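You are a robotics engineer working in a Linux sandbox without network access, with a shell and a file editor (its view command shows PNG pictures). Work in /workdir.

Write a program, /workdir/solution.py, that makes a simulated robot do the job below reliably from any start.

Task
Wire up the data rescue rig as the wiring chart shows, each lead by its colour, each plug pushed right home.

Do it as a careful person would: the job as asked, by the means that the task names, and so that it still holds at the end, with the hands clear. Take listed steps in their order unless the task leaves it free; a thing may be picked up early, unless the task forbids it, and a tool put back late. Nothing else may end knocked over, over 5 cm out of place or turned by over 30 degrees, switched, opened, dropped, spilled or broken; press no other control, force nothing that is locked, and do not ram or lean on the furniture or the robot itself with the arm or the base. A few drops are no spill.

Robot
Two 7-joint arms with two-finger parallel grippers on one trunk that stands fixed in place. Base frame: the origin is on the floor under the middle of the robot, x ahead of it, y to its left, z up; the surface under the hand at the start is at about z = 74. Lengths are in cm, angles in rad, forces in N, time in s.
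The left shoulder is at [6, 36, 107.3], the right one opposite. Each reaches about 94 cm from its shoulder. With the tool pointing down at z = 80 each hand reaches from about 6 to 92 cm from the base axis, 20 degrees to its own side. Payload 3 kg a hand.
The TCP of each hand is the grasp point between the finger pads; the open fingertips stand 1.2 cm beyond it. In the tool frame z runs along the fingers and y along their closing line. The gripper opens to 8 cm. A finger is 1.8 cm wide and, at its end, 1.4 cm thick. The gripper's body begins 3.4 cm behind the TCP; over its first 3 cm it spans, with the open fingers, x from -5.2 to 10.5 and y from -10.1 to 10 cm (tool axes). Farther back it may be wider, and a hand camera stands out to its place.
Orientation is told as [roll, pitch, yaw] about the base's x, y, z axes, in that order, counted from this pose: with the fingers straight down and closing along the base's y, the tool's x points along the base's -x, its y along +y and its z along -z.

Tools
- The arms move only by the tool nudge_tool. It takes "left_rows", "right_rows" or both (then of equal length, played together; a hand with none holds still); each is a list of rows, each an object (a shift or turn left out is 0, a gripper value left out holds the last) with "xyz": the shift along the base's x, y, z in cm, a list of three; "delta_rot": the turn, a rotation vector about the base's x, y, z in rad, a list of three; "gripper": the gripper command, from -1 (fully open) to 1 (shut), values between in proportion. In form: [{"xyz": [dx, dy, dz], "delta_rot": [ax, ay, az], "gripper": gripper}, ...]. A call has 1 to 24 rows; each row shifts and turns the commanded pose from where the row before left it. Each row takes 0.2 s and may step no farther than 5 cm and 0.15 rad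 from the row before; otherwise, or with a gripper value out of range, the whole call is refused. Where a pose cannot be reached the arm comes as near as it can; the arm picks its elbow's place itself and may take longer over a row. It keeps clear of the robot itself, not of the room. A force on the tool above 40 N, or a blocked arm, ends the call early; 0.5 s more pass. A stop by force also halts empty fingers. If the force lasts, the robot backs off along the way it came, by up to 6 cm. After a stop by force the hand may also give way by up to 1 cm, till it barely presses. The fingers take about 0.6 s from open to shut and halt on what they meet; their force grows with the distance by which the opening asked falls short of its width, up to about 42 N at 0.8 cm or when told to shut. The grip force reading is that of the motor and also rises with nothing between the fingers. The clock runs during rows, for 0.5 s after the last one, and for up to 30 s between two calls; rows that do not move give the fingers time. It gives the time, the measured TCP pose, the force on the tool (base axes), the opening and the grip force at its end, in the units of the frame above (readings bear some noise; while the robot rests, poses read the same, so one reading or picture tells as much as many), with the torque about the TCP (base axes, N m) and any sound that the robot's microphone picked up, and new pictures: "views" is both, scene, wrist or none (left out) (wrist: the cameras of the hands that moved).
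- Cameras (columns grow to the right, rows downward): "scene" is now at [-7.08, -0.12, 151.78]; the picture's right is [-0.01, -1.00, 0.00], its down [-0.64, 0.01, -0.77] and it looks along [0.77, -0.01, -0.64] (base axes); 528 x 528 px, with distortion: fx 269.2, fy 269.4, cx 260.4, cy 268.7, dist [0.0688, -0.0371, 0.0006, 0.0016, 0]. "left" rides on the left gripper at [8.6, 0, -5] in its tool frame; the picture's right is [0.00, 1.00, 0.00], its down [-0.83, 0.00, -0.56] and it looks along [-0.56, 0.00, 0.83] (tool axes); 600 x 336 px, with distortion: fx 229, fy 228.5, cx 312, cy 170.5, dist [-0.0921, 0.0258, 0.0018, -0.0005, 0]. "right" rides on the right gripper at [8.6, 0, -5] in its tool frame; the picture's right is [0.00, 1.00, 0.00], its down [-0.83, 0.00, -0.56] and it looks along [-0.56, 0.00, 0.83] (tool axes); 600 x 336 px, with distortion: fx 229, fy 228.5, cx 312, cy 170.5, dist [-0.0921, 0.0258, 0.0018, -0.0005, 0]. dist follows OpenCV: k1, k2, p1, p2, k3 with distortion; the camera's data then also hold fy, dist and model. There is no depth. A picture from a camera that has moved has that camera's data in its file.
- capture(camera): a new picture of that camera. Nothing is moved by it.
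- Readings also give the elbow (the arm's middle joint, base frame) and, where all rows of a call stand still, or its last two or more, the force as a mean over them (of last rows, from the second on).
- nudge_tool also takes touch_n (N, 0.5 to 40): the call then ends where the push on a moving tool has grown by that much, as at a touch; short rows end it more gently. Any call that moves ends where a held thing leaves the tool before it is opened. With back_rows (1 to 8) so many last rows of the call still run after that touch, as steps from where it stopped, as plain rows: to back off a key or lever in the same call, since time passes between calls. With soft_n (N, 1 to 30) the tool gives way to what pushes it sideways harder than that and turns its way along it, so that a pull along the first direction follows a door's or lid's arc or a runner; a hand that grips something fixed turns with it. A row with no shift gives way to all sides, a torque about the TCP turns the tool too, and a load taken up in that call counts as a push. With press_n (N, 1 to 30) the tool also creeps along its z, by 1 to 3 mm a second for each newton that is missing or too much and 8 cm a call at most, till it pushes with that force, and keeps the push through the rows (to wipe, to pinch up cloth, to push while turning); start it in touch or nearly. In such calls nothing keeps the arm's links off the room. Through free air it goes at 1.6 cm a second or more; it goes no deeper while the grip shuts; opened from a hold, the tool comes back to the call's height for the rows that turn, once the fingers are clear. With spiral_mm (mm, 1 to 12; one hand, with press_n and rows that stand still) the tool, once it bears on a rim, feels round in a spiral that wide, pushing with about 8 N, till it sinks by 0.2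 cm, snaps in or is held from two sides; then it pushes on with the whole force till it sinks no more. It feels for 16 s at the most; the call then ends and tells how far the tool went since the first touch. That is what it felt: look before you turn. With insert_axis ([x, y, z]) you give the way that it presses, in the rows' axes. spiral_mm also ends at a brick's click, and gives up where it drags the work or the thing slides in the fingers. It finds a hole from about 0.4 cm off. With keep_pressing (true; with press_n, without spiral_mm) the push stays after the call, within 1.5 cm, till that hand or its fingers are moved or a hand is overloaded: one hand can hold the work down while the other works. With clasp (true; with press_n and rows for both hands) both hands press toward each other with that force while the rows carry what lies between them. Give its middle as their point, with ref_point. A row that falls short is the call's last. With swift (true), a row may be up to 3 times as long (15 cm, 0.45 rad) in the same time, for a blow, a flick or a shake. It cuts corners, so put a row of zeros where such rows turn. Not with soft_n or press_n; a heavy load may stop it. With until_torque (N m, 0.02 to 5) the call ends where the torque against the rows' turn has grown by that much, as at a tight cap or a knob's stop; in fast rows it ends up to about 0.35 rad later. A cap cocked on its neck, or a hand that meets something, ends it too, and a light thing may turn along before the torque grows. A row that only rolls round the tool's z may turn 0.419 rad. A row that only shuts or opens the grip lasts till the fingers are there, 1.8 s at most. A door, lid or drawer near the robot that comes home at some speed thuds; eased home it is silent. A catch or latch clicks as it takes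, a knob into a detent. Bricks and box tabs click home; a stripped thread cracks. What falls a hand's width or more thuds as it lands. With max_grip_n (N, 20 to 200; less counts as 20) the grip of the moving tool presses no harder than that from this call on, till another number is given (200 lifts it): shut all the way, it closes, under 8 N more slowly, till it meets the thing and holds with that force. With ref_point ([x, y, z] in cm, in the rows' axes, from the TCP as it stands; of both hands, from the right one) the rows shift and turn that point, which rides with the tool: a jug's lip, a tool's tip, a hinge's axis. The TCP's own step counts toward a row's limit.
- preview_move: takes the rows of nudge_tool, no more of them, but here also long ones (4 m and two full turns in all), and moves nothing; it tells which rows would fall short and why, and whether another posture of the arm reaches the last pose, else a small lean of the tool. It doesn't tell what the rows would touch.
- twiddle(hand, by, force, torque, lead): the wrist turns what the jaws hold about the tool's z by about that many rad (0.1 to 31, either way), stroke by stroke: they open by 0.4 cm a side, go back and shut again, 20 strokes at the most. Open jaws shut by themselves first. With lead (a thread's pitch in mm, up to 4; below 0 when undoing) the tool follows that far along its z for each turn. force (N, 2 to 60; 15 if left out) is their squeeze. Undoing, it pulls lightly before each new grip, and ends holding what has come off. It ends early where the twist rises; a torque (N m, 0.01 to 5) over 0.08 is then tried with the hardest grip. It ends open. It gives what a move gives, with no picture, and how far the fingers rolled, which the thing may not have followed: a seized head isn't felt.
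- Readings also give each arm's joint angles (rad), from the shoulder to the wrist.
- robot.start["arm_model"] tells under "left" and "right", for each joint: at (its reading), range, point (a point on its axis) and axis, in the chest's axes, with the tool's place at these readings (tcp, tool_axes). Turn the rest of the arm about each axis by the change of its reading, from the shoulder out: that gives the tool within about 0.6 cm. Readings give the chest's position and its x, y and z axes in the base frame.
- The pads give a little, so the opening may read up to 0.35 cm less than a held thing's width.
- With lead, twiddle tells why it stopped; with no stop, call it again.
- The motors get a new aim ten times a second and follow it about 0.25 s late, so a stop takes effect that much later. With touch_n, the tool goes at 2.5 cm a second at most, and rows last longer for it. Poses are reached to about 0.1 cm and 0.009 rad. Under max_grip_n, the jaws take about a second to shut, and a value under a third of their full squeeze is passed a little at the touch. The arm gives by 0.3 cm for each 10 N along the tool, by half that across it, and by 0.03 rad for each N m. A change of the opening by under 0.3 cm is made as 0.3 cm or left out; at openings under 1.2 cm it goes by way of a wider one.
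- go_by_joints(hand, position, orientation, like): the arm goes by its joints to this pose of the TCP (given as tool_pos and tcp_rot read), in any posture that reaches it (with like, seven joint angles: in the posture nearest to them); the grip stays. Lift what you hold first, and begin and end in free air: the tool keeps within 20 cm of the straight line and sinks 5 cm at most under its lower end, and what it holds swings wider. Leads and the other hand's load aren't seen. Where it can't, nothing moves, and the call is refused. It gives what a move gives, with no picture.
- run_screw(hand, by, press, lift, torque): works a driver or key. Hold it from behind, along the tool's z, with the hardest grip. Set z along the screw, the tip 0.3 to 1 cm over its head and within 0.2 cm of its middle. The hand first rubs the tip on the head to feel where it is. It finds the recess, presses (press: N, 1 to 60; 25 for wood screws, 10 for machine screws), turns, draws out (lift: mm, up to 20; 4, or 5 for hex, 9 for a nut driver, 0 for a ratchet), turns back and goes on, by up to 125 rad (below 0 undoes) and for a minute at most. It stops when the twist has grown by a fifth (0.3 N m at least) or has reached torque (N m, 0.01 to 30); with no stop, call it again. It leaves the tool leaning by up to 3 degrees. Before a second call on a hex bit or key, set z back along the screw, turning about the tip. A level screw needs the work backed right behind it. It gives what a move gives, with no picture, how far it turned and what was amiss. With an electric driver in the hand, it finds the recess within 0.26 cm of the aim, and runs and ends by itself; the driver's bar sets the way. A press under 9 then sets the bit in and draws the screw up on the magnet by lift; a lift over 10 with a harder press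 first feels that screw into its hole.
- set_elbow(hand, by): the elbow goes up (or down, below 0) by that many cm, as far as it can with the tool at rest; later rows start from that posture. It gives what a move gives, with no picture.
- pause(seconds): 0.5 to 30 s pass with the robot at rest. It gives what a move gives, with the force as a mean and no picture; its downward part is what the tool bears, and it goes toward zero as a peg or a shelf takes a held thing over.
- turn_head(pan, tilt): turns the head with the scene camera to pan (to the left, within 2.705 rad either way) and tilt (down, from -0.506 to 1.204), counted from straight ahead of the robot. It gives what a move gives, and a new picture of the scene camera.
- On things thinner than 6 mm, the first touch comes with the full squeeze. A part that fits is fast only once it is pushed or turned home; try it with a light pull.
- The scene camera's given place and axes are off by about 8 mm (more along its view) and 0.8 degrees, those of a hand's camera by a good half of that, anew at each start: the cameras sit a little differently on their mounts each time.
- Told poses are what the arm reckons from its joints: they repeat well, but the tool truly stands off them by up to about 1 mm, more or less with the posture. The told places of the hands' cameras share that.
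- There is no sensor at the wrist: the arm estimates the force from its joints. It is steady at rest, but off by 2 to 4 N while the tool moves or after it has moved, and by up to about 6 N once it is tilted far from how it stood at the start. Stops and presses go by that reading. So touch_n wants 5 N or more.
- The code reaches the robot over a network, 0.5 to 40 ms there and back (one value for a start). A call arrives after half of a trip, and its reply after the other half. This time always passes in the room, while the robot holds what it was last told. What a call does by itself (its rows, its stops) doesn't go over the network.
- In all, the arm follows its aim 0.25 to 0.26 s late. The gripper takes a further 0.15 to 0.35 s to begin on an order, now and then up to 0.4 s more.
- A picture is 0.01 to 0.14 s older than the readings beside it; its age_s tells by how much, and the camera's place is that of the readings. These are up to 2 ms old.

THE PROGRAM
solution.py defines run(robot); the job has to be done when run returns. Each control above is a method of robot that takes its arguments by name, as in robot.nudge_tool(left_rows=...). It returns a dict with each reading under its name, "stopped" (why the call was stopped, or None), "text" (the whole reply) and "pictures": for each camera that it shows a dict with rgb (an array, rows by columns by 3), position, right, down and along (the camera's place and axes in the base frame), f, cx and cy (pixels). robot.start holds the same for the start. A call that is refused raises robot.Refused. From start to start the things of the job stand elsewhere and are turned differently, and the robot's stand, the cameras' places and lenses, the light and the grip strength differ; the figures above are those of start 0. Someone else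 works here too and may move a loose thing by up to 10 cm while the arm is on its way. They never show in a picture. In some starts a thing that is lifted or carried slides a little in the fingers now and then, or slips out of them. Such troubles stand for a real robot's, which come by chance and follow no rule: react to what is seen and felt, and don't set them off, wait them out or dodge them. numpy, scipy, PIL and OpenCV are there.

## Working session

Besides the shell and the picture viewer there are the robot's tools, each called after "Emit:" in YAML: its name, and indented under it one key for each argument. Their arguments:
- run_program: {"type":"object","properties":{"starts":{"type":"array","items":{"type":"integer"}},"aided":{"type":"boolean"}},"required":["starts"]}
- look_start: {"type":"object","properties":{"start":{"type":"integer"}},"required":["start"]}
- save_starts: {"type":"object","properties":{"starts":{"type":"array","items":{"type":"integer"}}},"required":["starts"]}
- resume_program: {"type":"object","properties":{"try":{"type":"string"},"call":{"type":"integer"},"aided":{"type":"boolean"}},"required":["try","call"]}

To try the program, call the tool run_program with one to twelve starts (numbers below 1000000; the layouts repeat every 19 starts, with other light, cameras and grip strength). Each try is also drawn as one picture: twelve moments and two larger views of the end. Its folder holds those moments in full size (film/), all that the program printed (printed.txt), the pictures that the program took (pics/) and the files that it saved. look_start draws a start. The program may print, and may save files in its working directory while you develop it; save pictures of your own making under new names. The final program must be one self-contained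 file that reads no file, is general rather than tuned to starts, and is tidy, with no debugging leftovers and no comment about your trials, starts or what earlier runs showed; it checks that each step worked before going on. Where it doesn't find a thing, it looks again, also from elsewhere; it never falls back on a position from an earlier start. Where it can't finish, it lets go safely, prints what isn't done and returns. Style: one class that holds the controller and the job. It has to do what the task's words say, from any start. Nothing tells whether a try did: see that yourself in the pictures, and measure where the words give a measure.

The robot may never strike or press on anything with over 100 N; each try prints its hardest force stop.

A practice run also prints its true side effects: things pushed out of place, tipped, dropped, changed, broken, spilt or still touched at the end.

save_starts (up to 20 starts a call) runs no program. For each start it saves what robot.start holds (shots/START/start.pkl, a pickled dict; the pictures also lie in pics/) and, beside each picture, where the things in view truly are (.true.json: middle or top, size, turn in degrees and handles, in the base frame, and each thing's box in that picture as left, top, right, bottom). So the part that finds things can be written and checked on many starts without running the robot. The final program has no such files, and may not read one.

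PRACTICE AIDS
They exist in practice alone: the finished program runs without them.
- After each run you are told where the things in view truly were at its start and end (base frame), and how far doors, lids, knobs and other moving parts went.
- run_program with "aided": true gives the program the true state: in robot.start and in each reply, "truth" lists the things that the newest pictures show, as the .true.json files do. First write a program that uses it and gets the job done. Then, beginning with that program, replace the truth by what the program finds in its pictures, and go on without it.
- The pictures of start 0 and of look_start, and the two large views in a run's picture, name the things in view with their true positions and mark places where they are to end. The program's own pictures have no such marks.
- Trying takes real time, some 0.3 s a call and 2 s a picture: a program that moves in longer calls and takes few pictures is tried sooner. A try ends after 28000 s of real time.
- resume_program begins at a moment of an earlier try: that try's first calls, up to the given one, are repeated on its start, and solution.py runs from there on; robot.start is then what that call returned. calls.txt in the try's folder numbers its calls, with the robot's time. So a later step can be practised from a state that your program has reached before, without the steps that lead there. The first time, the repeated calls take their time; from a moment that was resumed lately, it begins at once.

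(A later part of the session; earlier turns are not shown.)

View /workdir/v/a.png

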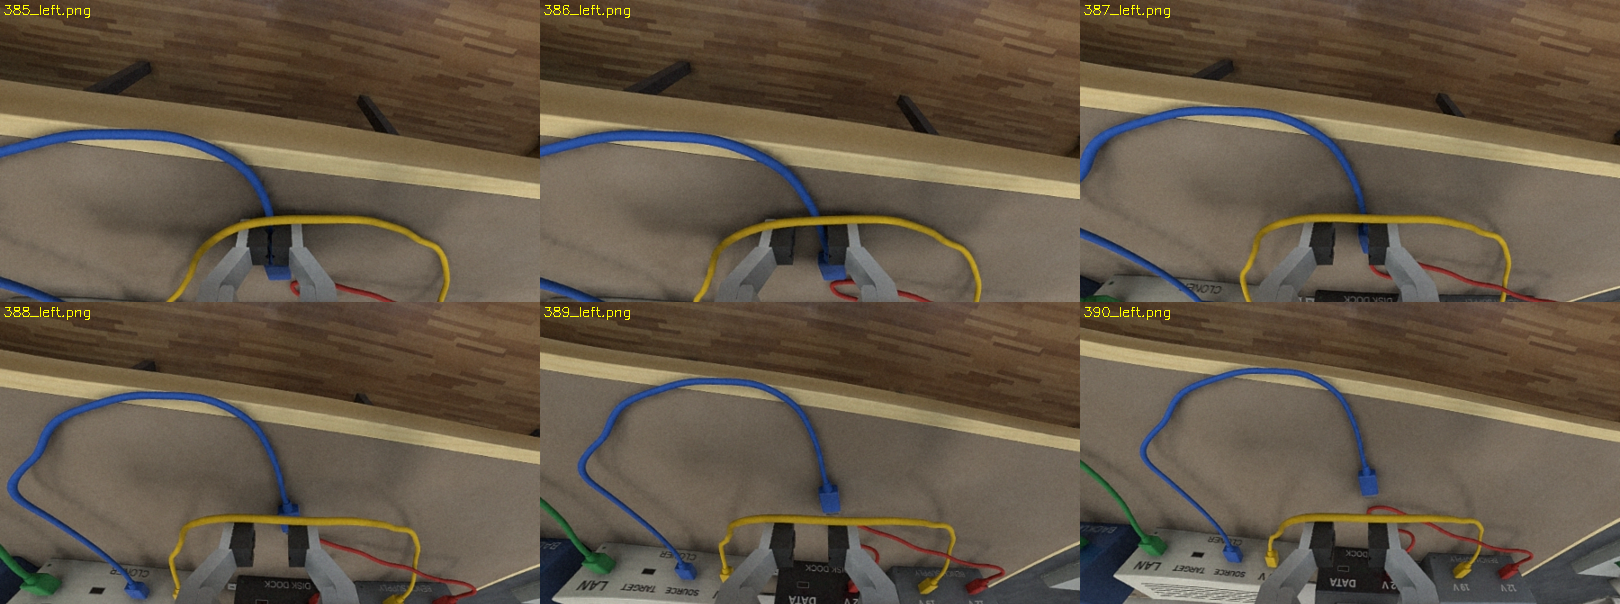

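```bash
cd /workdir && cat > solution.py <<'EOF'
def run(robot):
    robot.nudge_tool(left_rows=[{'gripper':1-1.8/4}])
    r=robot.nudge_tool(left_rows=[{'xyz':[0,0,0.85]}]*2,views='wrist')
    r=robot.nudge_tool(left_rows=[{'xyz':[1.17,0,0.0]}]*3,views='wrist')
    for k in range(4):
        r=robot.nudge_tool(left_rows=[{'xyz':[0,0,2.0]}],views='wrist')
        print(r['left_tool_pos'],r['left_wrist_force'],r.get('heard'))
EOF
awk '/^CYCLE 7 /,/^CYCLE 8 /' runs/052_start1004/log.txt | cut -c1-135 | grep -v "^  plugs" | head -48;  awk '/^CYCLE 2 /,/^CYCLE 3 /' runs/052_start1007/log.txt | cut -c1-135 | grep -v "^  plugs" | head -24
```

```text
CYCLE 7 t 326.0 pic 48 cpu 0.6 seats y-0.09 y0.10 r0.06 r0.01 b-0.18
  PLAN grasp green [-11.93 -30.65   0.65   0.     0.   -73.56] cost 0.5 {'socket': 'store LAN', 'hand': 'right', 'gap': 0.15, 'draw': a
     331.2 left [-26.14  46.77  29.94  -0.34   0.17  -0.36] lag [-0.3   0.17  0.06] F [-0. -0. -1.] 7.98 [-0.1 -0.5 -0.4  2.6 -0.3  1. 
     334.5 right [-10.93 -34.17   9.01   0.23   9.91 -73.81] lag [-0.01  0.16 -0.01] F [ 0.  0. -1.] 2.51 [ 0.6  0.3 -0.4  2.4  0.6  0.
   fit pic 52 green guess [-11.93 -30.65   0.65   0.     0.   -73.56] -> [-11.87 -30.69   0.65   0.     0.   -73.86] 0.08
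     336.4 right [-12.   -30.45   8.95   0.29  -6.07 -74.21] lag [0.04 0.1  0.05] F [-1.  1.  1.] 2.51 [ 1.   0.3 -0.6  2.5  0.2  0.4  
     337.5 right [-12.03 -30.44   3.98   0.    -6.07 -74.21] lag [0.07 0.09 0.06] F [ 0.  1. -1.] 2.51 [ 0.9  0.5 -0.4  2.4  0.3  0.3  
     340.1 right [-11.91 -30.37   1.51   0.11  -6.07 -74.21] lag [ 0.01  0.11 -0.01] F [ 0.  0. -0.] 2.51 [ 0.8  0.5 -0.4  2.4  0.3  0.
     grip right 1.42 45.7  
     353.4 right [-16.03 -43.07  18.52   0.29  -6.42 -90.14] lag [0.03 0.07 0.02] F [1. 1. 0.] 1.4 [ 0.9 -0.2 -0.8  2.6 -0.4  0.7  2. ]
     359.9 right [ -6.93 -26.15   8.57   0.    -6.19  -0.3 ] lag [-0.07  0.1  -0.07] F [ 1. -0. -0.] 1.4 [ 0.5  0.4 -0.1  2.3 -0.   0.3
     363.0 right [ -6.99 -26.13   4.04   0.    -6.19  -0.24] lag [-0.02  0.08  0.02] F [-1. -0.  0.] 1.4 [ 0.5  0.5 -0.1  2.3  0.   0.3
   fit pic 53 green guess [ -6.68 -26.13   3.18  -0.11  -0.11  -0.25] -> [ -6.68 -26.     3.18  -0.11  -0.11  -0.25] 0.07
   fit pic 53 green guess [ -6.68 -26.13   3.18  -0.11  -0.11  -0.25] -> [ -6.68 -26.     3.08  -0.11  -5.91  -0.25] 0.07
     364.4 right [ -4.45 -26.27   4.07   0.    -6.19  -0.24] lag [-0.06  0.09 -0.01] F [-0.  0.  0.] 1.4 [ 0.5  0.6 -0.1  2.2  0.   0.3
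     365.5 right [ -3.92 -26.18   4.06   0.    -6.19  -0.24] lag [-0.05  0.1  -0.01] F [0. 1. 0.] 1.4 [ 0.5  0.6 -0.1  2.2  0.   0.3  0
   start push [ -3.01 -26.18   4.06   0.11  -6.07  -0.  ]
     366.4 right [ -3.71 -26.14   4.05   0.    -6.19  -0.24] lag [-0.01  0.06 -0.  ] F [0. 0. 0.] 1.4 [ 0.5  0.6 -0.1  2.2  0.   0.3  0
     367.4 right [ -3.41 -26.18   4.03   0.    -6.19  -0.24] lag [-0.06  0.09  0.02] F [-0.  1. -0.] 1.4 [ 0.4  0.6 -0.1  2.2  0.   0.3
     368.3 right [ -3.2  -26.14   4.04   0.    -6.19  -0.24] lag [-0.02  0.05  0.01] F [-0.  1.  0.] 1.4 [ 0.4  0.6 -0.1  2.2  0.   0.3
     369.3 right [ -2.9  -26.2    4.03   0.    -6.19  -0.24] lag [-0.07  0.11  0.02] F [ 0.  1. -0.] 1.4 [ 0.4  0.6 -0.1  2.1  0.   0.3
     370.2 right [ -2.73 -26.16   3.97  -0.11  -6.02  -0.24] lag [0.01 0.07 0.08] F [-3.  1. -2.] 1.4 [ 0.4  0.6 -0.1  2.1  0.   0.3  0
     371.2 right [ -2.63 -26.15   3.87   0.    -5.79  -0.24] lag [0.16 0.06 0.18] F [-4.  2. -3.] 1.4 [ 0.4  0.6 -0.1  2.1  0.   0.3  0
     372.1 right [ -2.52 -26.17   3.88   0.    -5.79  -0.13] lag [0.3  0.08 0.17] F [-9.  1. -1.] 1.4 [ 0.4  0.6 -0.1  2.1  0.   0.3  0
     373.1 right [ -2.33 -26.14   3.92  -0.11  -5.67  -0.24] lag [0.36 0.05 0.13] F [-10.  -0.   1.] 1.4 [ 0.4  0.6 -0.1  2.1  0.   0.3
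     374.0 right [ -2.31 -26.14   3.92  -0.11  -5.61  -0.18] lag [0.59 0.05 0.13] F [-15.  -1.   2.] 1.4 [ 0.4  0.6 -0.1  2.1  0.   0.3
     374.9 right [ -2.3  -26.15   3.92  -0.11  -5.5   -0.13] lag [0.83 0.06 0.13] F [-24.  -1.   4.] 1.4 [ 0.4  0.6 -0.1  2.1  0.   0.4
     375.9 right [ -2.29 -26.14   3.93  -0.11  -5.44  -0.24] lag [1.07 0.05 0.12] F [-31.  -3.   8.] 1.4 [ 0.4  0.6 -0.1  2.1  0.   0.4
     376.8 right [ -2.25 -26.14   3.93  -0.11  -5.27  -0.24] lag [1.12 0.05 0.12] F [-34.  -3.   9.] 1.4 [ 0.4  0.6 -0.1  2.1  0.   0.4
     377.8 right [ -2.25 -26.15   3.92  -0.11  -5.73  -0.13] lag [0.31 0.06 0.13] F [-10.   0.   2.] 1.4 [ 0.4  0.6 -0.1  2.1  0.   0.3
   push (False, np.float64(0.7612618413060717))
     379.5 right [ -5.45 -26.25   4.07   0.11  -6.42  -0.24] lag [-0.06  0.07 -0.01] F [ 1. -1.  1.] 1.4 [ 0.5  0.5 -0.1  2.2  0.   0.3
   fit pic 54 green guess [ -5.13 -26.12   3.21  -0.    -0.34  -0.24] -> [ -5.13 -26.15   3.21  -0.    -0.34  -0.24] 0.08
   fit pic 54 green guess [ -5.13 -26.12   3.21  -0.    -0.34  -0.24] -> [ -5.13 -26.15   3.1   -0.    -3.84  -0.24] 0.07
     380.7 right [ -4.5  -26.26   4.09   0.11  -6.42  -0.24] lag [-0.01  0.11 -0.03] F [ 0. -1.  1.] 1.4 [ 0.5  0.5 -0.1  2.2  0.   0.3
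     381.9 right [ -3.87 -26.16   4.02   0.11  -6.42  -0.24] lag [-0.05  0.11  0.01] F [ 0. -1.  0.] 1.4 [ 0.5  0.6 -0.1  2.2  0.   0.3
   start push [ -3.02 -26.16   4.06   0.11  -6.07  -0.  ]
     382.8 right [ -3.69 -26.12   4.01   0.11  -6.42  -0.24] lag [0.02 0.08 0.04] F [-0. -1.  0.] 1.4 [ 0.5  0.6 -0.1  2.2  0.   0.3  0
     383.8 right [ -3.36 -26.17   3.99   0.11  -6.42  -0.24] lag [-0.06  0.12  0.06] F [-1. -1. -0.] 1.4 [ 0.4  0.6 -0.1  2.2  0.   0.3
     384.7 right [ -3.16 -26.13   4.01   0.11  -6.42  -0.24] lag [-0.01  0.08  0.04] F [-1. -1.  0.] 1.4 [ 0.4  0.6 -0.1  2.2  0.   0.3
     385.6 right [ -2.88 -26.18   4.02   0.11  -6.42  -0.24] lag [-0.04  0.13  0.03] F [-0. -0.  0.] 1.4 [ 0.4  0.6 -0.1  2.1  0.   0.3
     386.6 right [ -2.71 -26.14   3.93   0.11  -6.19  -0.24] lag [0.04 0.09 0.12] F [-2. -1. -1.] 1.4 [ 0.4  0.6 -0.1  2.1  0.   0.3  0
     387.5 right [ -2.58 -26.16   3.95   0.11  -6.19  -0.24] lag [0.16 0.11 0.1 ] F [-6. -0. -0.] 1.4 [ 0.4  0.6 -0.1  2.1  0.   0.3  0
     388.5 right [ -2.49 -26.14   3.95   0.    -5.96  -0.24] lag [0.32 0.09 0.1 ] F [-11.  -1.   1.] 1.4 [ 0.4  0.6 -0.1  2.1  0.   0.3
     389.4 right [ -2.31 -26.15   3.94   0.    -5.9   -0.24] lag [0.39 0.1  0.11] F [-13.  -2.   2.] 1.4 [ 0.4  0.6 -0.1  2.1  0.   0.3
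     390.4 right [ -2.31 -26.15   3.95   0.    -5.79  -0.24] lag [0.64 0.1  0.1 ] F [-21.  -3.   4.] 1.4 [ 0.4  0.6 -0.1  2.1  0.   0.3
     391.3 right [ -2.29 -26.15   3.96   0.    -5.5   -0.13] lag [0.87 0.1  0.09] F [-27.  -3.   6.] 1.4 [ 0.4  0.6 -0.1  2.1  0.   0.4
     392.3 right [ -2.26 -26.15   3.97  -0.11  -5.39  -0.13] lag [1.07 0.1  0.08] F [-32.  -4.   8.] 1.4 [ 0.4  0.6 -0.1  2.1  0.   0.4
CYCLE 2 t 110.9 pic 22 cpu 1.6 seats y0.09 y-0.02
  PLAN grasp green [ -7.62 -38.52   0.65   0.     0.   -88.94] cost 0.3 {'socket': 'store LAN', 'hand': 'right', 'gap': 0.15, 'draw': a
     116.3 left [-26.72  57.07  30.06   0.    -0.29   0.02] lag [-0.08 -0.05 -0.06] F [ 0.  0. -1.] 8.0 [-0.2 -0.5 -0.4  2.7 -0.2  1.  
     120.0 right [ -7.55 -42.01   9.11   0.17   9.97 -88.96] lag [-0.01 -0.01 -0.11] F [-0. -1.  1.] 2.55 [ 0.3  0.3 -0.4  2.3  0.6  0.
   fit pic 26 green guess [ -7.62 -38.52   0.65   0.     0.   -88.94] -> [ -7.81 -38.48   0.65   0.     0.   -89.05] 0.08
     122.3 right [ -7.86 -38.09   9.03   0.11  -5.96 -89.36] lag [ 0.04 -0.04 -0.03] F [-0. -3. -0.] 2.55 [ 0.6  0.4 -0.6  2.4  0.2  0.
     123.4 right [ -7.88 -38.13   4.08  -0.11  -6.19 -89.24] lag [ 0.06 -0.   -0.04] F [ 1. -1.  1.] 2.55 [ 0.5  0.5 -0.5  2.4  0.3  0.
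     126.0 right [ -7.81 -38.11   1.49  -0.11  -6.13 -89.24] lag [ 0.06 -0.02 -0.09] F [ 0. -1.  0.] 2.55 [ 0.4  0.6 -0.4  2.3  0.4  0.
     grip right 1.43 26.8  
     131.5 right [ -7.76 -38.11  11.51  -0.11  -6.13 -89.24] lag [0. 0. 0.] F [ 0. -2. -1.] 0.0 [ 0.6  0.3 -0.6  2.4  0.1  0.5  1.5] th
     136.0 right [ -6.98 -26.12   8.5   -0.11  -5.84  -0.26] lag [-0.02  0.07  0.  ] F [ 0. -1.  0.] 0.0 [ 0.2  0.3 -0.1  2.4 -0.   0.3
   turn over 0.04725
     142.7 right [-14.05 -17.95  12.47 -20.11 -30.83  69.92] lag [0.05 0.03 0.03] F [ 1. -2.  1.] 0.0 [-0.7  0.5  1.1  2.8  0.4 -0.5 -1
     146.4 left [ -9.64  -8.    16.56 -33.98  58.73  28.96] lag [-0.05 -0.1   0.01] F [-2.  2.  1.] 3.21 [0.3 0.6 0.2 1.9 1.2 1.1 0.5] 
     147.7 left [-11.87 -13.51  13.85 -34.32  58.61  28.84] lag [-0.06 -0.04 -0.02] F [-0.  3.  2.] 3.21 [0.4 0.7 0.3 1.8 1.3 1.  0.5] 
     149.7 left [-12.78 -15.64  12.77 -34.32  58.61  28.84] lag [-0.08 -0.05 -0.02] F [0. 3. 1.] 3.21 [0.4 0.7 0.3 1.8 1.3 0.9 0.5]  
     grip left 0.0 20.1  
     grip right 0.0 19.5  
     grip left 3.19 0.0  
     156.9 left [-26.78  57.14  30.    -0.11  -0.11   0.02] lag [-0.02 -0.12  0.  ] F [-1. -2. -1.] 3.19 [-0.2 -0.5 -0.3  2.6 -0.2  1. 
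     158.6 right [-13.97 -17.89  12.46   0.    -5.96  69.75] lag [-0.03 -0.03  0.04] F [ 1. -1.  0.] 0.0 [ 0.1  0.2  0.3  2.5  0.1  0.4
  TROUBLE the green plug could not be turned flat
     159.5 right [-13.99 -17.96  15.95  -0.11  -6.07  69.75] lag [-0.01  0.04  0.05] F [ 2. -1.  0.] 0.0 [ 0.1  0.1  0.3  2.5  0.1  0.5
CYCLE 3 t 164.1 pic 27 cpu 1.7 seats y0.10 y-0.00
```

Emit:
resume_program:
  try: "052_start1011"
  call: 340

```text
start 1011: the program ran to its end; ended at 585 s after 7 calls; force stops 0; side effects: none; picture: runs/054_start1011/film.png
truly, at the start (base frame, cm): red lead middle [49.8, 4.1, 74.4]; red plug middle [55.5, 25.3, 74.6], turned -15.0 degrees; red plug middle [43.4, -16.8, 74.6], turned 163.0 degrees; yellow lead middle [50.3, 7.0, 74.3]; yellow plug middle [49.4, 32.5, 74.6], turned 2.0 degrees; yellow plug middle [51.4, -18.5, 74.6], turned -178.0 degrees; blue lead middle [60.8, -10.3, 74.2]; blue plug middle [60.6, 11.7, 74.5], turned 1.0 degrees; blue plug middle [61.1, -32.3, 74.5], turned -179.0 degrees; green lead middle [54.1, -7.0, 74.3]; green plug middle [55.2, 15.2, 74.6], turned -3.0 degrees; green plug middle [53.1, -29.2, 74.6], turned 177.0 degrees; cleaning pen middle [59.9, 54.7, 80.3], turned -90.0 degrees; wiring chart middle [88.1, 12.6, 87.3], turned -88.0 degrees; screen cleaner middle [53.3, 54.7, 79.6], turned -90.0 degrees
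truly, at the end (base frame, cm): red lead middle [55.5, 22.4, 75.9]; red plug middle [62.2, 35.3, 77.2], turned 92.0 degrees; red plug middle [62.2, 17.7, 77.2], turned -90.0 degrees; yellow lead middle [50.3, 14.3, 75.3]; yellow plug middle [62.2, 27.7, 77.2], turned -90.0 degrees; yellow plug middle [62.2, 2.2, 77.2], turned -90.0 degrees; blue lead middle [46.8, 0.0, 75.1]; blue plug middle [49.6, 12.0, 74.5], turned -72.0 degrees; blue plug middle [62.2, -2.6, 77.2], turned -90.0 degrees; green lead middle [51.9, -20.1, 75.8]; green plug middle [62.4, -12.2, 77.2], turned -90.0 degrees; green plug middle [62.4, -21.1, 77.2], turned -90.0 degrees; lithium cell middle [56.5, -59.3, 75.3], turned 90.0 degrees; lithium cell middle [56.5, -49.7, 75.3], turned -90.0 degrees; lithium cell middle [61.7, -59.3, 75.3], turned -90.0 degrees; lithium cell middle [61.7, -49.7, 75.3], turned 90.0 degrees
[48.62, 9.89, 79.09] [0.3, -1.4, 2.3] None
[48.62, 9.89, 81.2] [0.1, -1.2, 1.3] None
[48.65, 9.87, 83.16] [1.4, -2.8, 3.0] None
[48.67, 9.9, 85.13] [0.5, -1.7, 0.0] None
```

```bash
cd /workdir && cat mk.sh && wc -l src/*.py && cat src/a_head.py src/b_motion.py
```

```text
cd /workdir/src; cat a_head.py b_motion.py c_vision.py d_leads.py e_plan.py f_deeds.py > ../final.py
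if [ "$1" = final ]; then cp ../final.py ../solution.py; else cat ../final.py dev.py > ../solution.py; fi
   85 src/a_head.py
  136 src/b_motion.py
  160 src/c_vision.py
  295 src/d_leads.py
   67 src/dev.py
    9 src/dev1.py
  367 src/e_plan.py
  332 src/f_deeds.py
 1451 total
"""Wires up the data rescue rig as its wiring chart shows.

Lengths are in cm, forces in N. Planning is done in the rig's frame: x toward
the devices, whose front faces are at x = 0, y to the left of the rig's middle,
z up from the bench. A pose is (x, y, z, roll, pitch, yaw). A hand's own frame
has x ahead (away from its camera), y along the closing line and z up.
"""
from functools import lru_cache
from types import SimpleNamespace as Record

import cv2
import numpy as np
from scipy.optimize import least_squares
from scipy.spatial.transform import Rotation

BENCH_Z = 74.0
BENCH_EDGE = -22.7
SOCKET_Z = 3.2
BODY, RELIEF, CORD, ROUNDING = 2.8, 0.9, 0.4, 0.24
KINDS = {
    'barrel': Record(width=1.2, height=1.2, tip=0.9, hole=(0.64, 0.64)),
    'usb': Record(width=1.7, height=1.0, tip=0.9, hole=(1.38, 0.6)),
    'lan': Record(width=1.5, height=1.3, tip=1.3, hole=(1.32, 0.92)),
}
SOCKETS = {
    'supply 12 V': (30.3, 'barrel'), 'supply 19 V': (22.7, 'barrel'),
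    'dock 12 V': (12.7, 'barrel'), 'dock DATA': (6.3, 'usb'),
    'cloner 19 V': (-2.8, 'barrel'), 'cloner SOURCE': (-7.6, 'usb'),
    'cloner TARGET': (-12.4, 'usb'), 'cloner LAN': (-17.2, 'lan'),
    'store LAN': (-26.05, 'lan'), 'store COPY': (-31.25, 'usb'),
}
WIRING = {
    'red': ('supply 12 V', 'dock 12 V'),
    'yellow': ('supply 19 V', 'cloner 19 V'),
    'blue': ('dock DATA', 'cloner SOURCE'),
    'green': ('cloner LAN', 'store LAN'),
}
LEAD_LENGTH = {'red': 44.0, 'yellow': 51.0, 'blue': 44.0, 'green': 44.4}
# How a cord sinks to the bench behind a plug that is in: lengths along it, and heights there.
ARCH = ((0.0, 3.0, 6.0, 10.0, 14.0), (3.2, 2.9, 2.35, 1.45, 0.65))
# Log chroma of each lead, counted from that of the mat.
CHROMA = {'red': (0.55, -0.37), 'yellow': (0.76, 0.37), 'blue': (-0.85, -0.07), 'green': (-0.33, 0.49)}
# Devices: y from, y to, height, colour.
DEVICES = [(19.0, 33.8, 7.0, (95, 102, 115)), (3.0, 15.8, 6.2, (38, 36, 36)),
           (-19.8, -0.2, 6.2, (185, 180, 165)), (-33.8, -23.0, 7.8, (30, 55, 115))]
DEVICE_DEPTH = 9.0
MAT_RGB = (120, 100, 85)
# Other things to keep off (disk, tool stand, its tools, battery tray): x from, x to, y from, y to, height.
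OBSTACLES = [(3.5, 7.0, 4.5, 14.5, 11.2), (-19.0, 6.0, 45.5, 64.0, 2.5),
             (-17.0, 4.0, 47.5, 64.0, 13.0), (-16.0, 8.0, -70.0, -48.0, 3.0)]
# The hand without its fingers: x from, x to, half width, height of the underside over the TCP.
HAND = [(-1.6, 1.6, 10.1, 3.4), (-2.3, 2.3, 10.3, 4.6), (-3.2, 3.2, 10.3, 7.0), (2.8, 5.2, 1.9, 4.3),
        (-9.4, -3.0, 3.0, 4.5), (-11.3, -9.4, 3.0, 6.0), (-5.5, 5.5, 5.5, 9.0)]
PAD_HALF, PAD_THICK, PAD_BELOW, PAD_GIVE = 0.9, 1.4, 1.2, 0.0025
SIDE, OTHER = {'left': 1, 'right': -1}, {'left': 'right', 'right': 'left'}
SHOULDER = (6.0, 36.0)
READY_JOINTS = [0.0, 0.0, 0.0, 2.25, 0.0, 0.9, 0.0]
TRAVEL_Z, CARRY_Z, BOW_Z = 16.0, 8.5, 6.5
GRASP_TILT, GRASP_BACK = 6.0, 0.35
STIFFNESS = 32.0
MAX_STEPS, MAX_PUSHES = 70, 6
MAP_X, MAP_Y, MAP_CELL = (-26.0, 10.0), (-47.0, 45.0), 0.1


class RigWirer:
    """Finds the rig and the leads with the hand cameras and plugs them in one by one."""

    def __init__(self, robot):
        self.robot = robot
        self.state = robot.start
        self.rig = np.zeros(3)
        self.aim = {hand: self.reading(hand) for hand in SIDE}
        self.mount = {hand: np.zeros(6) for hand in SIDE}
        self.mat = {}
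        self.views = []
        self.labels = None
        self.plugs = []
        self.seated = {}
        self.setbacks = []
        self.shifts = []
        self.last_shift = None
        self.hull = np.array([(x, y, z) for low, high, half, z in HAND
                              for x in np.linspace(low, high, int((high - low) / 0.8) + 2)
                              for y in np.linspace(-half, half, int(half / 0.3) + 2)])

    # ---------------------------------------------------------------- frames and motion

    @staticmethod
    def pose(x, y, z, yaw=0.0, tilt=0.0, roll=0.0):
        """A pose from angles in degrees; with a tilt the fingers point forward."""
        return np.array([x, y, z, *np.radians([roll, -tilt, yaw])])

    @staticmethod
    def axes(pose):
        return Rotation.from_euler('xyz', pose[3:]).as_matrix()

    def compose(self, frame, pose):
        """A pose that is given in the frame of another."""
        axes = self.axes(frame)
        return np.r_[frame[:3] + axes @ pose[:3], Rotation.from_matrix(axes @ self.axes(pose)).as_euler('xyz')]

    def inverse(self, pose):
        axes = self.axes(pose)
        return np.r_[-pose[:3] @ axes, Rotation.from_matrix(axes.T).as_euler('xyz')]

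    @staticmethod
    def at_height(pose, z):
        return np.r_[pose[:2], z, pose[3:]]

    @staticmethod
    def heading(yaw):
        return np.array([np.cos(yaw), np.sin(yaw)])

    @staticmethod
    def wrapped(angle):
        return (angle + np.pi) % (2 * np.pi) - np.pi

    @staticmethod
    def placement(rig):
        """Origin and axes of the rig's frame in the base frame."""
        return np.array([rig[0], rig[1], BENCH_Z]), Rotation.from_euler('z', rig[2]).as_matrix()

    def to_base(self, pose):
        origin, axes = self.placement(self.rig)
        return np.r_[origin + axes @ pose[:3], pose[3:5], pose[5] + self.rig[2]]

    def to_rig(self, pose):
        origin, axes = self.placement(self.rig)
        return np.r_[(pose[:3] - origin) @ axes, pose[3:5], pose[5] - self.rig[2]]

    def reading(self, hand, near_yaw=0.0):
        pose = np.r_[self.state[hand + '_tool_pos'], self.state[hand + '_tcp_rot']]
        pose[5] = near_yaw + self.wrapped(pose[5] - near_yaw)
        return pose

    def where(self, hand):
        return self.to_rig(self.reading(hand, self.aim[hand][5]))

    def aimed(self, hand, x=0.0, y=0.0, z=0.0):
        """The commanded pose in the rig's frame, shifted."""
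        return self.to_rig(self.aim[hand]) + [x, y, z, 0, 0, 0]

    def force(self, hand):
        return np.array(self.state[hand + '_wrist_force']) @ self.placement(self.rig)[1]

    def width(self, hand):
        return self.state[hand + '_grip_width']

    def thickness(self, hand):
        """The width of what the fingers hold, with the give of their pads allowed for."""
        return self.width(hand) + PAD_GIVE * self.state[hand + '_grasp_force']

    def rows(self, hand, poses, step, turn=0.135):
        """Rows that lead from the commanded pose through the given ones."""
        track = [self.aim[hand]]
        for pose in poses:
            start, end = track[-1], self.to_base(pose)
            shift = end - start
            count = int(np.ceil(max(np.linalg.norm(shift[:3]) / step, np.linalg.norm(shift[3:]) / turn, 1)))
            track += [start + shift * k / count for k in range(1, count + 1)]
        turns = Rotation.from_euler('xyz', np.array(track)[:, 3:])
        turns = (turns[1:] * turns[:-1].inv()).as_rotvec()
        return [{'xyz': (b[:3] - a[:3]).tolist(), 'delta_rot': w.tolist()}
                for a, b, w in zip(track, track[1:], turns)]

    def move(self, paths, step=4.5, opening=None, settle=0, slack=1.0, **options):
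        """Moves each named hand through its poses; raises RuntimeError unless all arrive."""
        rows = {hand: self.rows(hand, poses, step) for hand, poses in paths.items()}
        count = max(map(len, rows.values())) + settle
        for hand, poses in paths.items():
            rows[hand] += [{} for _ in range(count - len(rows[hand]))]
            self.aim[hand] = self.to_base(poses[-1])
            if opening is not None:
                rows[hand][0]['gripper'] = 1 - opening / 4
        trouble = None
        for first in range(0, count, 24):
            self.state = self.robot.nudge_tool(
                **{hand + '_rows': rows[hand][first:first + 24] for hand in rows}, **options)
            trouble = self.state['stopped']
            if trouble:
                break
        for hand in paths:
            now = self.reading(hand, self.aim[hand][5])
            error = now - self.aim[hand]
            if np.linalg.norm(error[:3]) > slack or np.linalg.norm(error[3:]) > 0.08:
                trouble = trouble or f'the {hand} hand fell short'
            elif np.linalg.norm(error[3:]) > 0.035:
                self.aim[hand][3:] = now[3:]
        if trouble:
            for hand in paths:
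                self.aim[hand] = self.reading(hand, self.aim[hand][5])
            raise RuntimeError(trouble)

    def grip(self, hand, opening, **options):
        self.state = self.robot.nudge_tool(**{hand + '_rows': [{'gripper': 1 - opening / 4}]}, **options)
        if self.state['stopped']:
            self.aim[hand] = self.reading(hand, self.aim[hand][5])

    def reach(self, hand, pose, step=3.0):
        """Moves to a pose; gives what must be added to poses near it for the hand to be truly there."""
        self.move({hand: [pose]}, step=step, settle=1)
        return np.r_[(pose - self.where(hand))[:3], 0, 0, 0]

    def rise(self, hand):
        """Goes straight up until the hand is over everything on the bench."""
        lack = TRAVEL_Z - 2.0 - self.aimed(hand)[2]
        if lack > 0:
            self.move({hand: [self.aimed(hand, z=min(lack, 4.0)), self.aimed(hand, z=lack + 2.0)]}, step=3.0, slack=3.0)

    def rest_pose(self, hand):
        return self.to_rig(self.pose(37.0, 57.0 * SIDE[hand], BENCH_Z + 30.0))

    def straighten(self, hand):
        """Takes the arm to its rest pose in the ready posture."""
        self.rise(hand)
        self.move({hand: [self.aimed(hand, z=max(26.0 - self.aimed(hand)[2], 0.0))]}, slack=8.0)
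        goal = self.to_base(self.rest_pose(hand))
        self.state = self.robot.go_by_joints(hand=hand, position=goal[:3].tolist(),
                                             orientation=goal[3:].tolist(), like=READY_JOINTS)
        self.aim[hand] = self.reading(hand)
```

```bash
cd /workdir && cat src/f_deeds.py
```

```text
    # ---------------------------------------------------------------- deeds

    def approach(self, hand, pose, opening, settle=0):
        """Sends the other hand out of the way and brings this one over a place and down to the pose."""
        self.move({OTHER[hand]: [self.rest_pose(OTHER[hand])]}, slack=5.0)
        self.move({hand: [self.at_height(pose, max(TRAVEL_Z, pose[2])), pose]}, opening=opening, settle=settle)

    def feel(self, hand, poses, step, force):
        """Moves until the hand meets something; True if it went all the way."""
        try:
            self.move({hand: poses}, step=step, touch_n=force)
        except RuntimeError:
            return False
        return True

    def lower(self, hand, pose, slant=0.0):
        """Sets the fingers down, and stops if they meet something; gives the arm's offset there."""
        offset = self.reach(hand, pose + [-slant, 0, 2.6, 0, 0, 0])
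        heights = (2.1, 1.6, 1.2, 0.85, 0.55, 0.35, 0.2, 0.1, 0.0, 0.0)
        self.feel(hand, [pose + offset + [-slant * min(z, 1), 0, z, 0, 0, 0] for z in heights], 0.6, 12.0)
        error = self.where(hand) - pose
        if np.linalg.norm(error[:2]) > 0.35 or error[2] > 0.2:
            raise RuntimeError(f'the {hand} hand did not get down to its place')
        return offset

    def rake(self, plan):
        hand = plan.hand
        self.approach(hand, self.at_height(plan.pose - [0.4, 0, 0, 0, 0, 0], 10.0), 0.0)
        end = plan.end + self.lower(hand, plan.pose, slant=0.4)
        for _ in range(3):
            if self.feel(hand, [end], 1.0, 15.0):
                break
            self.move({hand: [self.aimed(hand, z=0.1)]})
            end[2] += 0.1
        self.move({hand: [self.aimed(hand, 0.6, 0, 0.1), self.aimed(hand, 0.6, 0, 3.0)]}, step=1.5)

    def carry(self, plan):
        hand = plan.hand
        self.approach(hand, self.at_height(plan.pose, 10.0), plan.opening)
        self.lower(hand, plan.pose)
        self.grip(hand, 0.0)
        if not 0.25 * plan.width < self.width(hand) < plan.width + 0.5:
            self.grip(hand, plan.opening)
            raise RuntimeError(f'the {plan.plug.colour} lead is not in the fingers')
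        self.move({hand: plan.path}, step=1.5, touch_n=12.0)
        self.grip(hand, plan.width + 1.4)

    def flatten(self, hand, kind, pose, gap):
        """Takes a propped plug lightly and presses it flat on the mat; gives its pose there."""
        rise = pose[2] + GRASP_BACK * np.sin(pose[4]) - kind.height / 2 + 0.25
        offset = self.lower(hand, self.grasp_pose(pose, rise))
        self.grip(hand, kind.width - 0.25)
        before = self.where(hand)
        back = (BODY / 2 + kind.tip) * (1 - np.cos(pose[4])) * self.heading(pose[5])
        goal = self.grasp_pose(pose - [*back, 0, 0, 0, 0], 0.0)
        self.feel(hand, [goal + offset, goal + offset - [0, 0, 0.7, 0, 0, 0]], 0.15, 18.0)
        if self.where(hand)[2] > goal[2] + 0.7:
            self.grip(hand, kind.width + 1.0)
            self.lower(hand, self.grasp_pose(pose, gap))
        return pose + np.r_[(self.where(hand) - before)[:2], 0, 0, 0, 0]

    def is_square(self, hand, colour):
        """Whether the fingers hold a plug by its sides, as they must to put it in."""
        return abs(self.thickness(hand) - self.kind(colour).width) < 0.1

    def take(self, plan):
        """Takes a plug by its body; gives its pose in the hand's frame."""
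        hand, plug, kind = plan.hand, plan.plug, self.kind(plan.plug.colour)
        opening, yaw = kind.width + 1.0, self.easiest(hand, plug.pose)[0][5]
        hover = self.pose(*(plug.pose[:2] + 3.5 * self.heading(yaw)), 9.0, np.degrees(yaw), -10)
        hover[2] += max(self.lack(hover, opening) + 1.0, 0)
        self.approach(hand, hover, opening, settle=2)
        view = self.look(hand)
        pose, misfit = self.fit_plug(view, plug.colour, plug.pose, (0.5, 0.5, 0, 0, 0, 0.3))
        if misfit > 0.35 or np.linalg.norm(pose[:2] - plug.pose[:2]) > 0.8:
            raise RuntimeError(f'the {plug.colour} plug is no longer where it was')
        pose[5] = yaw + self.wrapped(pose[5] - yaw)
        if pose[3] == 0:
            pose = self.fit_pitch(view, plug.colour, pose)
        self.move({hand: [self.at_height(self.grasp_pose(pose, plan.gap), hover[2])]}, step=3.0)
        if pose[4] > 0:
            pose = self.flatten(hand, kind, pose, plan.gap)
        else:
            self.lower(hand, self.grasp_pose(pose, plan.gap))
        self.grip(hand, 0.0)
        if not self.is_square(hand, plug.colour):
            self.grip(hand, opening)
            self.feel(hand, [self.aimed(hand, *(-0.45 * self.heading(pose[5])))], 0.5, 10.0)
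            self.grip(hand, 0.0)
        if not kind.height - 0.1 < self.thickness(hand) < np.hypot(kind.width, kind.height):
            self.grip(hand, opening + 0.3)
            raise RuntimeError(f'the {plug.colour} plug is not alone in the fingers')
        now = self.where(hand)
        along = (pose[:2] - now[:2]) @ self.heading(now[5])
        high = kind.height if self.is_square(hand, plug.colour) else kind.width
        lying = np.r_[now[:2] + along * self.heading(now[5]), high / 2, 0, 0, now[5]]
        clear = self.aimed(hand, *(-2.5 * self.heading(now[5])), 0.3)
        if plan.covered and self.lack(clear, kind.width) <= 0:
            self.feel(hand, [self.aimed(hand, z=0.3), clear], 0.5, 10.0)
        return self.compose(self.inverse(now), lying)

    def draw_through(self, hand, pose, socket):
        """Pulls the held plug's lead along, then brings the slack back low along the devices. It then
        lies in a flat bow; one that stood up would twist the other plug over."""
        self.feel(hand, [self.at_height(self.aimed(hand), min(pose[2], TRAVEL_Z + 1)), pose], 2.0, 8.0)
        now = self.aimed(hand)
        y = np.clip(now[1], -43, 35)
        bow = [np.r_[-13.0, y, BOW_Z, now[3:]], self.pose(-8.0, y - 5.0 * np.sign(now[5]), BOW_Z, 0.0, GRASP_TILT),
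               self.pose(-7.0, SOCKETS[socket][0], CARRY_Z, 0.0, GRASP_TILT)]
        self.move({hand: bow}, step=2.0)

    def turn_over(self, plan, held):
        """Has the other hand take a plug that is held askew or on its edge by its front, and turn it
        flat between the opened fingers. Gives its pose in the hand's frame then."""
        hand, helper, colour = plan.hand, OTHER[plan.hand], plan.plug.colour
        kind, side = self.kind(colour), SIDE[hand]
        y = np.clip(SOCKETS[plan.socket][0], -18.0 - self.rig[1], 18.0 - self.rig[1])
        level = self.pose(-14.0, y, 12.5, -70 * side, GRASP_TILT)
        raised = self.pose(-14.0, y, 12.5, -70 * side, GRASP_TILT + 25, 20 * side)
        self.move({hand: [self.at_height(self.aimed(hand), CARRY_Z), level, raised]}, step=2.0, settle=1, touch_n=14.0)
        axis = self.compose(self.where(hand), np.r_[0, 0, held[2:]])

        def helping(back, roll):
            rolled = self.compose(axis, self.pose(PAD_HALF + PAD_BELOW + 0.3 + back, 0, 0, roll=roll))
            return self.compose(rolled, self.pose(0, 0, 0, tilt=-90))

        on_edge, rise = self.thickness(hand) < kind.width, (kind.width - kind.height) / 2
        first, flat = (0.0, 90.0 * self.outward(plan.plug)) if on_edge else (90.0 * side, 90.0 * side)
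        self.move({helper: [helping(9.0, first)]}, opening=3.2)
        try:
            offset = self.reach(helper, helping(2.5, first))
            self.move({helper: [helping(0.0, first) + offset]}, step=0.5, settle=1, touch_n=10.0)
            self.grip(helper, 0.0)
            if self.thickness(helper) > kind.height - 0.2:
                self.grip(hand, 3.2)
                self.move({helper: [helping(0.0, roll) + offset for roll in np.linspace(first, flat, 13)],
                           hand: [self.compose(self.aimed(hand), self.pose(0, 0, rise))]}, settle=1)
        finally:
            self.grip(hand, 0.0)
            self.grip(helper, 3.2)
            away = self.compose(self.aimed(helper), self.pose(0, 0, 9.0))
            self.move({helper: [away, self.rest_pose(helper)]}, slack=5.0)
            self.move({hand: [level]})
        if not self.is_square(hand, colour):
            raise RuntimeError(f'the {colour} plug could not be turned flat')
        return held - [0, 0, rise, 0, 0, 0]

    def inspect(self, hand, colour, held):
        """Looks how the plug sits in the fingers; gives its pose in the hand's frame."""
        view, now = self.look(hand), self.where(hand)
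        expected = self.compose(now, held)
        pose, misfit = self.fit_plug(view, colour, expected, (0, 0.1, 0, 0, 0, 0))
        shifted, rest = self.fit_plug(view, colour, expected, (0, 0.1, 0.3, 0, 0.1, 0))
        if rest < misfit - 0.03 and (abs(shifted[2] - pose[2]) > 0.17 or abs(shifted[4] - pose[4]) > 0.07):
            pose, misfit = shifted, rest
        if misfit > 0.3 or self.width(hand) < self.kind(colour).width - 0.3:
            raise RuntimeError(f'the {colour} plug has slipped')
        return self.compose(self.inverse(now), pose)

    def holding_at(self, held, colour, tip):
        """The hand's pose that holds the plug square to the devices with its tip at this point."""
        pitch = np.clip(0.0, held[4] - np.radians(15), held[4])
        if abs(pitch) > np.radians(8):
            raise RuntimeError(f'the {colour} plug has turned in the fingers')
        plug = self.compose(np.r_[tip, 0, pitch, 0], self.pose(-BODY / 2 - self.kind(colour).tip, 0, 0))
        return self.compose(plug, self.inverse(held))

    def push(self, hand, start, offset, depth, gentle=False, snapped=False):
        """Pushes the held plug on in steps until it stands firm, then eases off. At the pose start its
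        tip is at the socket's mouth; depth counts from there. A gentle push ends early where the tip
        has not entered. Gives whether the plug snapped home, and the depth reached."""
        idle, command, load = self.force(hand)[0], depth, 0.0
        while command < 3.5:
            limit = 19.0 if snapped else 32.0 if depth > 0.3 else 13.0 if gentle and depth < 0.15 else 27.0
            if load >= limit:
                break
            command += min(0.25, (34.0 - load) / STIFFNESS)
            try:
                self.move({hand: [start + offset + [command, 0, 0, 0, 0, 0]]}, settle=1, slack=2.0)
            except RuntimeError:
                return snapped or self.heard_snap(), self.where(hand)[0] - start[0]
            snapped = snapped or self.heard_snap()
            load, depth = idle - self.force(hand)[0], self.where(hand)[0] - start[0]
        self.move({hand: [self.aimed(hand, x=min(8.0 - load, 0) / STIFFNESS)]}, settle=1, slack=2.0)
        return snapped or self.heard_snap(), depth

    def heard_snap(self):
        return 'snap' in str(self.state.get('heard'))

    def insert(self, hand, colour, socket, held):
        """Pushes the held plug into its socket until it snaps home, and lets go of it."""
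        mouth = np.array([0.0, SOCKETS[socket][0], SOCKET_Z])
        seat = Record(colour=colour, snapped=False, first=None, pushes=0, pressed=False, loose=True)
        self.seated[socket] = seat
        for up, gentle in ((0, True), (0, False), (0.2, True), (-0.2, True)):
            held = self.inspect(hand, colour, held)
            start = self.holding_at(held, colour, mouth + [0, 0, up])
            before = start - [1.5, 0, 0, 0, 0, 0]
            offset = self.reach(hand, before, step=1.5)
            self.move({hand: [before + offset + [0.6, 0, 0, 0, 0, 0]]}, step=0.3, settle=1)
            offset[1:3] += (start - self.where(hand))[1:3] / 2
            seat.snapped, depth = self.push(hand, start, offset, -0.9, gentle)
            if seat.snapped:
                self.grip(hand, self.kind(colour).width + 1.0)
                return
            self.move({hand: [before - [1.0, 0, 0, 0, 0, 0]]}, step=1.0, settle=2)
            held = self.compose(held, self.pose(-depth * (depth < 0.3), 0, 0))
        raise RuntimeError(f'the {colour} plug does not go into {socket}')

    def plug_in(self, plan):
        hand, colour, socket = plan.hand, plan.plug.colour, plan.socket
        held = self.take(plan)
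        if plan.draw is not None:
            self.draw_through(hand, plan.draw, socket)
        if not self.is_square(hand, colour):
            held = self.turn_over(plan, held)
        ready = self.holding_at(held, colour, [-4.0, SOCKETS[socket][0], SOCKET_Z])
        self.move({hand: [self.at_height(self.aimed(hand), CARRY_Z), self.at_height(ready, CARRY_Z), ready]},
                  step=2.0, settle=2, touch_n=14.0)
        self.insert(hand, colour, socket, held)
        self.shifts = [entry for entry in self.shifts if entry[0] != colour]

    def press_home(self, socket):
        """Takes hold of a plug that is in, which sets it straight, and pushes it until it stands firm."""
        seat, home = self.seated[socket], self.home_pose(socket)
        kind, out = self.kind(seat.colour), max(seat.out, 0.0)
        seat.pushes += 1
        grasp = self.grasp_pose(home - [out, 0, 0, 0, 0, 0], SOCKET_Z - kind.height / 2 + 0.1)
        aside = np.array([0, np.clip(seat.aside, -0.5, 0.5) * seat.loose, 0, 0, 0, 0])
        hand = min(SIDE, key=lambda hand: self.strain(hand, grasp) + 0.01 * abs(home[1] - 25 * SIDE[hand]))
        self.approach(hand, self.at_height(grasp, 10.0), kind.width + (1.8 if seat.loose or seat.pushes > 1 else 1.0))
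        offset = self.lower(hand, grasp + aside)
        if aside.any():
            self.move({hand: [grasp + offset]}, step=0.3)
        self.grip(hand, 0.0)
        if abs(self.thickness(hand) - kind.width) < 0.3:
            depth = kind.tip - out
            self.push(hand, grasp - [depth, 0, 0, 0, 0, 0], offset, depth, snapped=seat.snapped and out < 0.3)
            seat.first, seat.snapped = None, True
        elif self.width(hand) < CORD + 0.2:
            del self.seated[socket]
        self.grip(hand, kind.width + 1.0)
        self.rise(hand)

    def let_go(self, hand):
        """Lays down on the mat whatever the hand still holds."""
        if self.state[hand + '_grasp_force'] < 10.0 or not 0.1 < self.width(hand) < 2.5:
            return
        now = self.aimed(hand)
        place = self.low_pose((np.clip(now[0], -18.0, -13.5), np.clip(now[1], -39, 39)), now[5], GRASP_TILT, 0.5)
        self.feel(hand, [self.at_height(place, now[2] + 1.0)], 1.5, 10.0)
        self.feel(hand, [self.at_height(self.aimed(hand), place[2])], 1.5, 10.0)
        self.grip(hand, self.width(hand) + 1.2)

    def withdraw(self):
        """Brings both hands up, and into the ready posture if they have strayed from it."""
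        for hand in SIDE:
            self.rise(hand)
        for hand in SIDE:
            joints = np.abs(self.state[hand + '_joint angles'])
            if joints[0] > 1.4 or joints[2] > 0.9 or joints[4] > 1.0:
                self.straighten(hand)

    # ---------------------------------------------------------------- the job

    def review(self):
        """Counts the last shift as a setback if it has left its plug where it was."""
        plan, self.last_shift = self.last_shift, None
        if plan is not None and any(np.linalg.norm((plug.pose - plan.plug.pose)[:2]) < 2.0
                                    for plug in self.plugs if plug.colour == plan.plug.colour):
            self.setbacks.append((plan.plug.colour, plan.deed, plan.point))

    def step(self):
        """Looks, and does one deed; False once there is nothing left that can be done."""
        self.withdraw()
        for shift in (0.0, 5.0, -5.0):
            self.survey(shift)
            self.review()
            complete = len(self.seated) == 2 * len(WIRING)
            doubtful = {socket: seat for socket, seat in self.seated.items()
                        if seat.pushes < MAX_PUSHES and (seat.loose or complete and not seat.pressed)}
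            for socket in sorted(doubtful, key=SOCKETS.get):
                self.press_home(socket)
                doubtful[socket].pressed = complete
            if doubtful:
                return True
            plan = self.choose()
            if plan is not None or complete:
                break
        if plan is None:
            return False
        for seat in self.seated.values():
            seat.pressed = False
        if plan.deed != 'grasp':
            self.shifts.append((plan.plug.colour, plan.deed))
        try:
            {'grasp': self.plug_in, 'carry': self.carry, 'rake': self.rake}[plan.deed](plan)
        except RuntimeError:
            self.setbacks.append((plan.plug.colour, plan.deed, plan.point))
            raise
        self.last_shift = None if plan.deed == 'grasp' else plan
        return True

    def park(self):
        self.withdraw()
        self.move({hand: [self.rest_pose(hand)] for hand in SIDE}, opening=8.0, slack=10.0)

    def attempt(self, deed):
        """Gives what a deed gives; if it goes wrong, lays down what the hands hold and gives None."""
        try:
            return deed()
        except (RuntimeError, self.robot.Refused) as trouble:
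            print('Setback:', trouble)
            for hand in SIDE:
                self.let_go(hand)
            return None

    def work(self):
        if any(self.attempt(self.calibrate) for _ in range(2)):
            for _ in range(MAX_STEPS):
                if self.attempt(self.step) is False:
                    break
        else:
            print('The rig was not found.')
        self.attempt(self.park)
        missing = [f'{colour} into {socket}' for colour, sockets in WIRING.items() for socket in sockets
                   if socket not in self.seated or self.seated[socket].loose]
        print('Not done: ' + ', '.join(missing) if missing else 'All eight plugs are home.')


def run(robot):
    RigWirer(robot).work()
```

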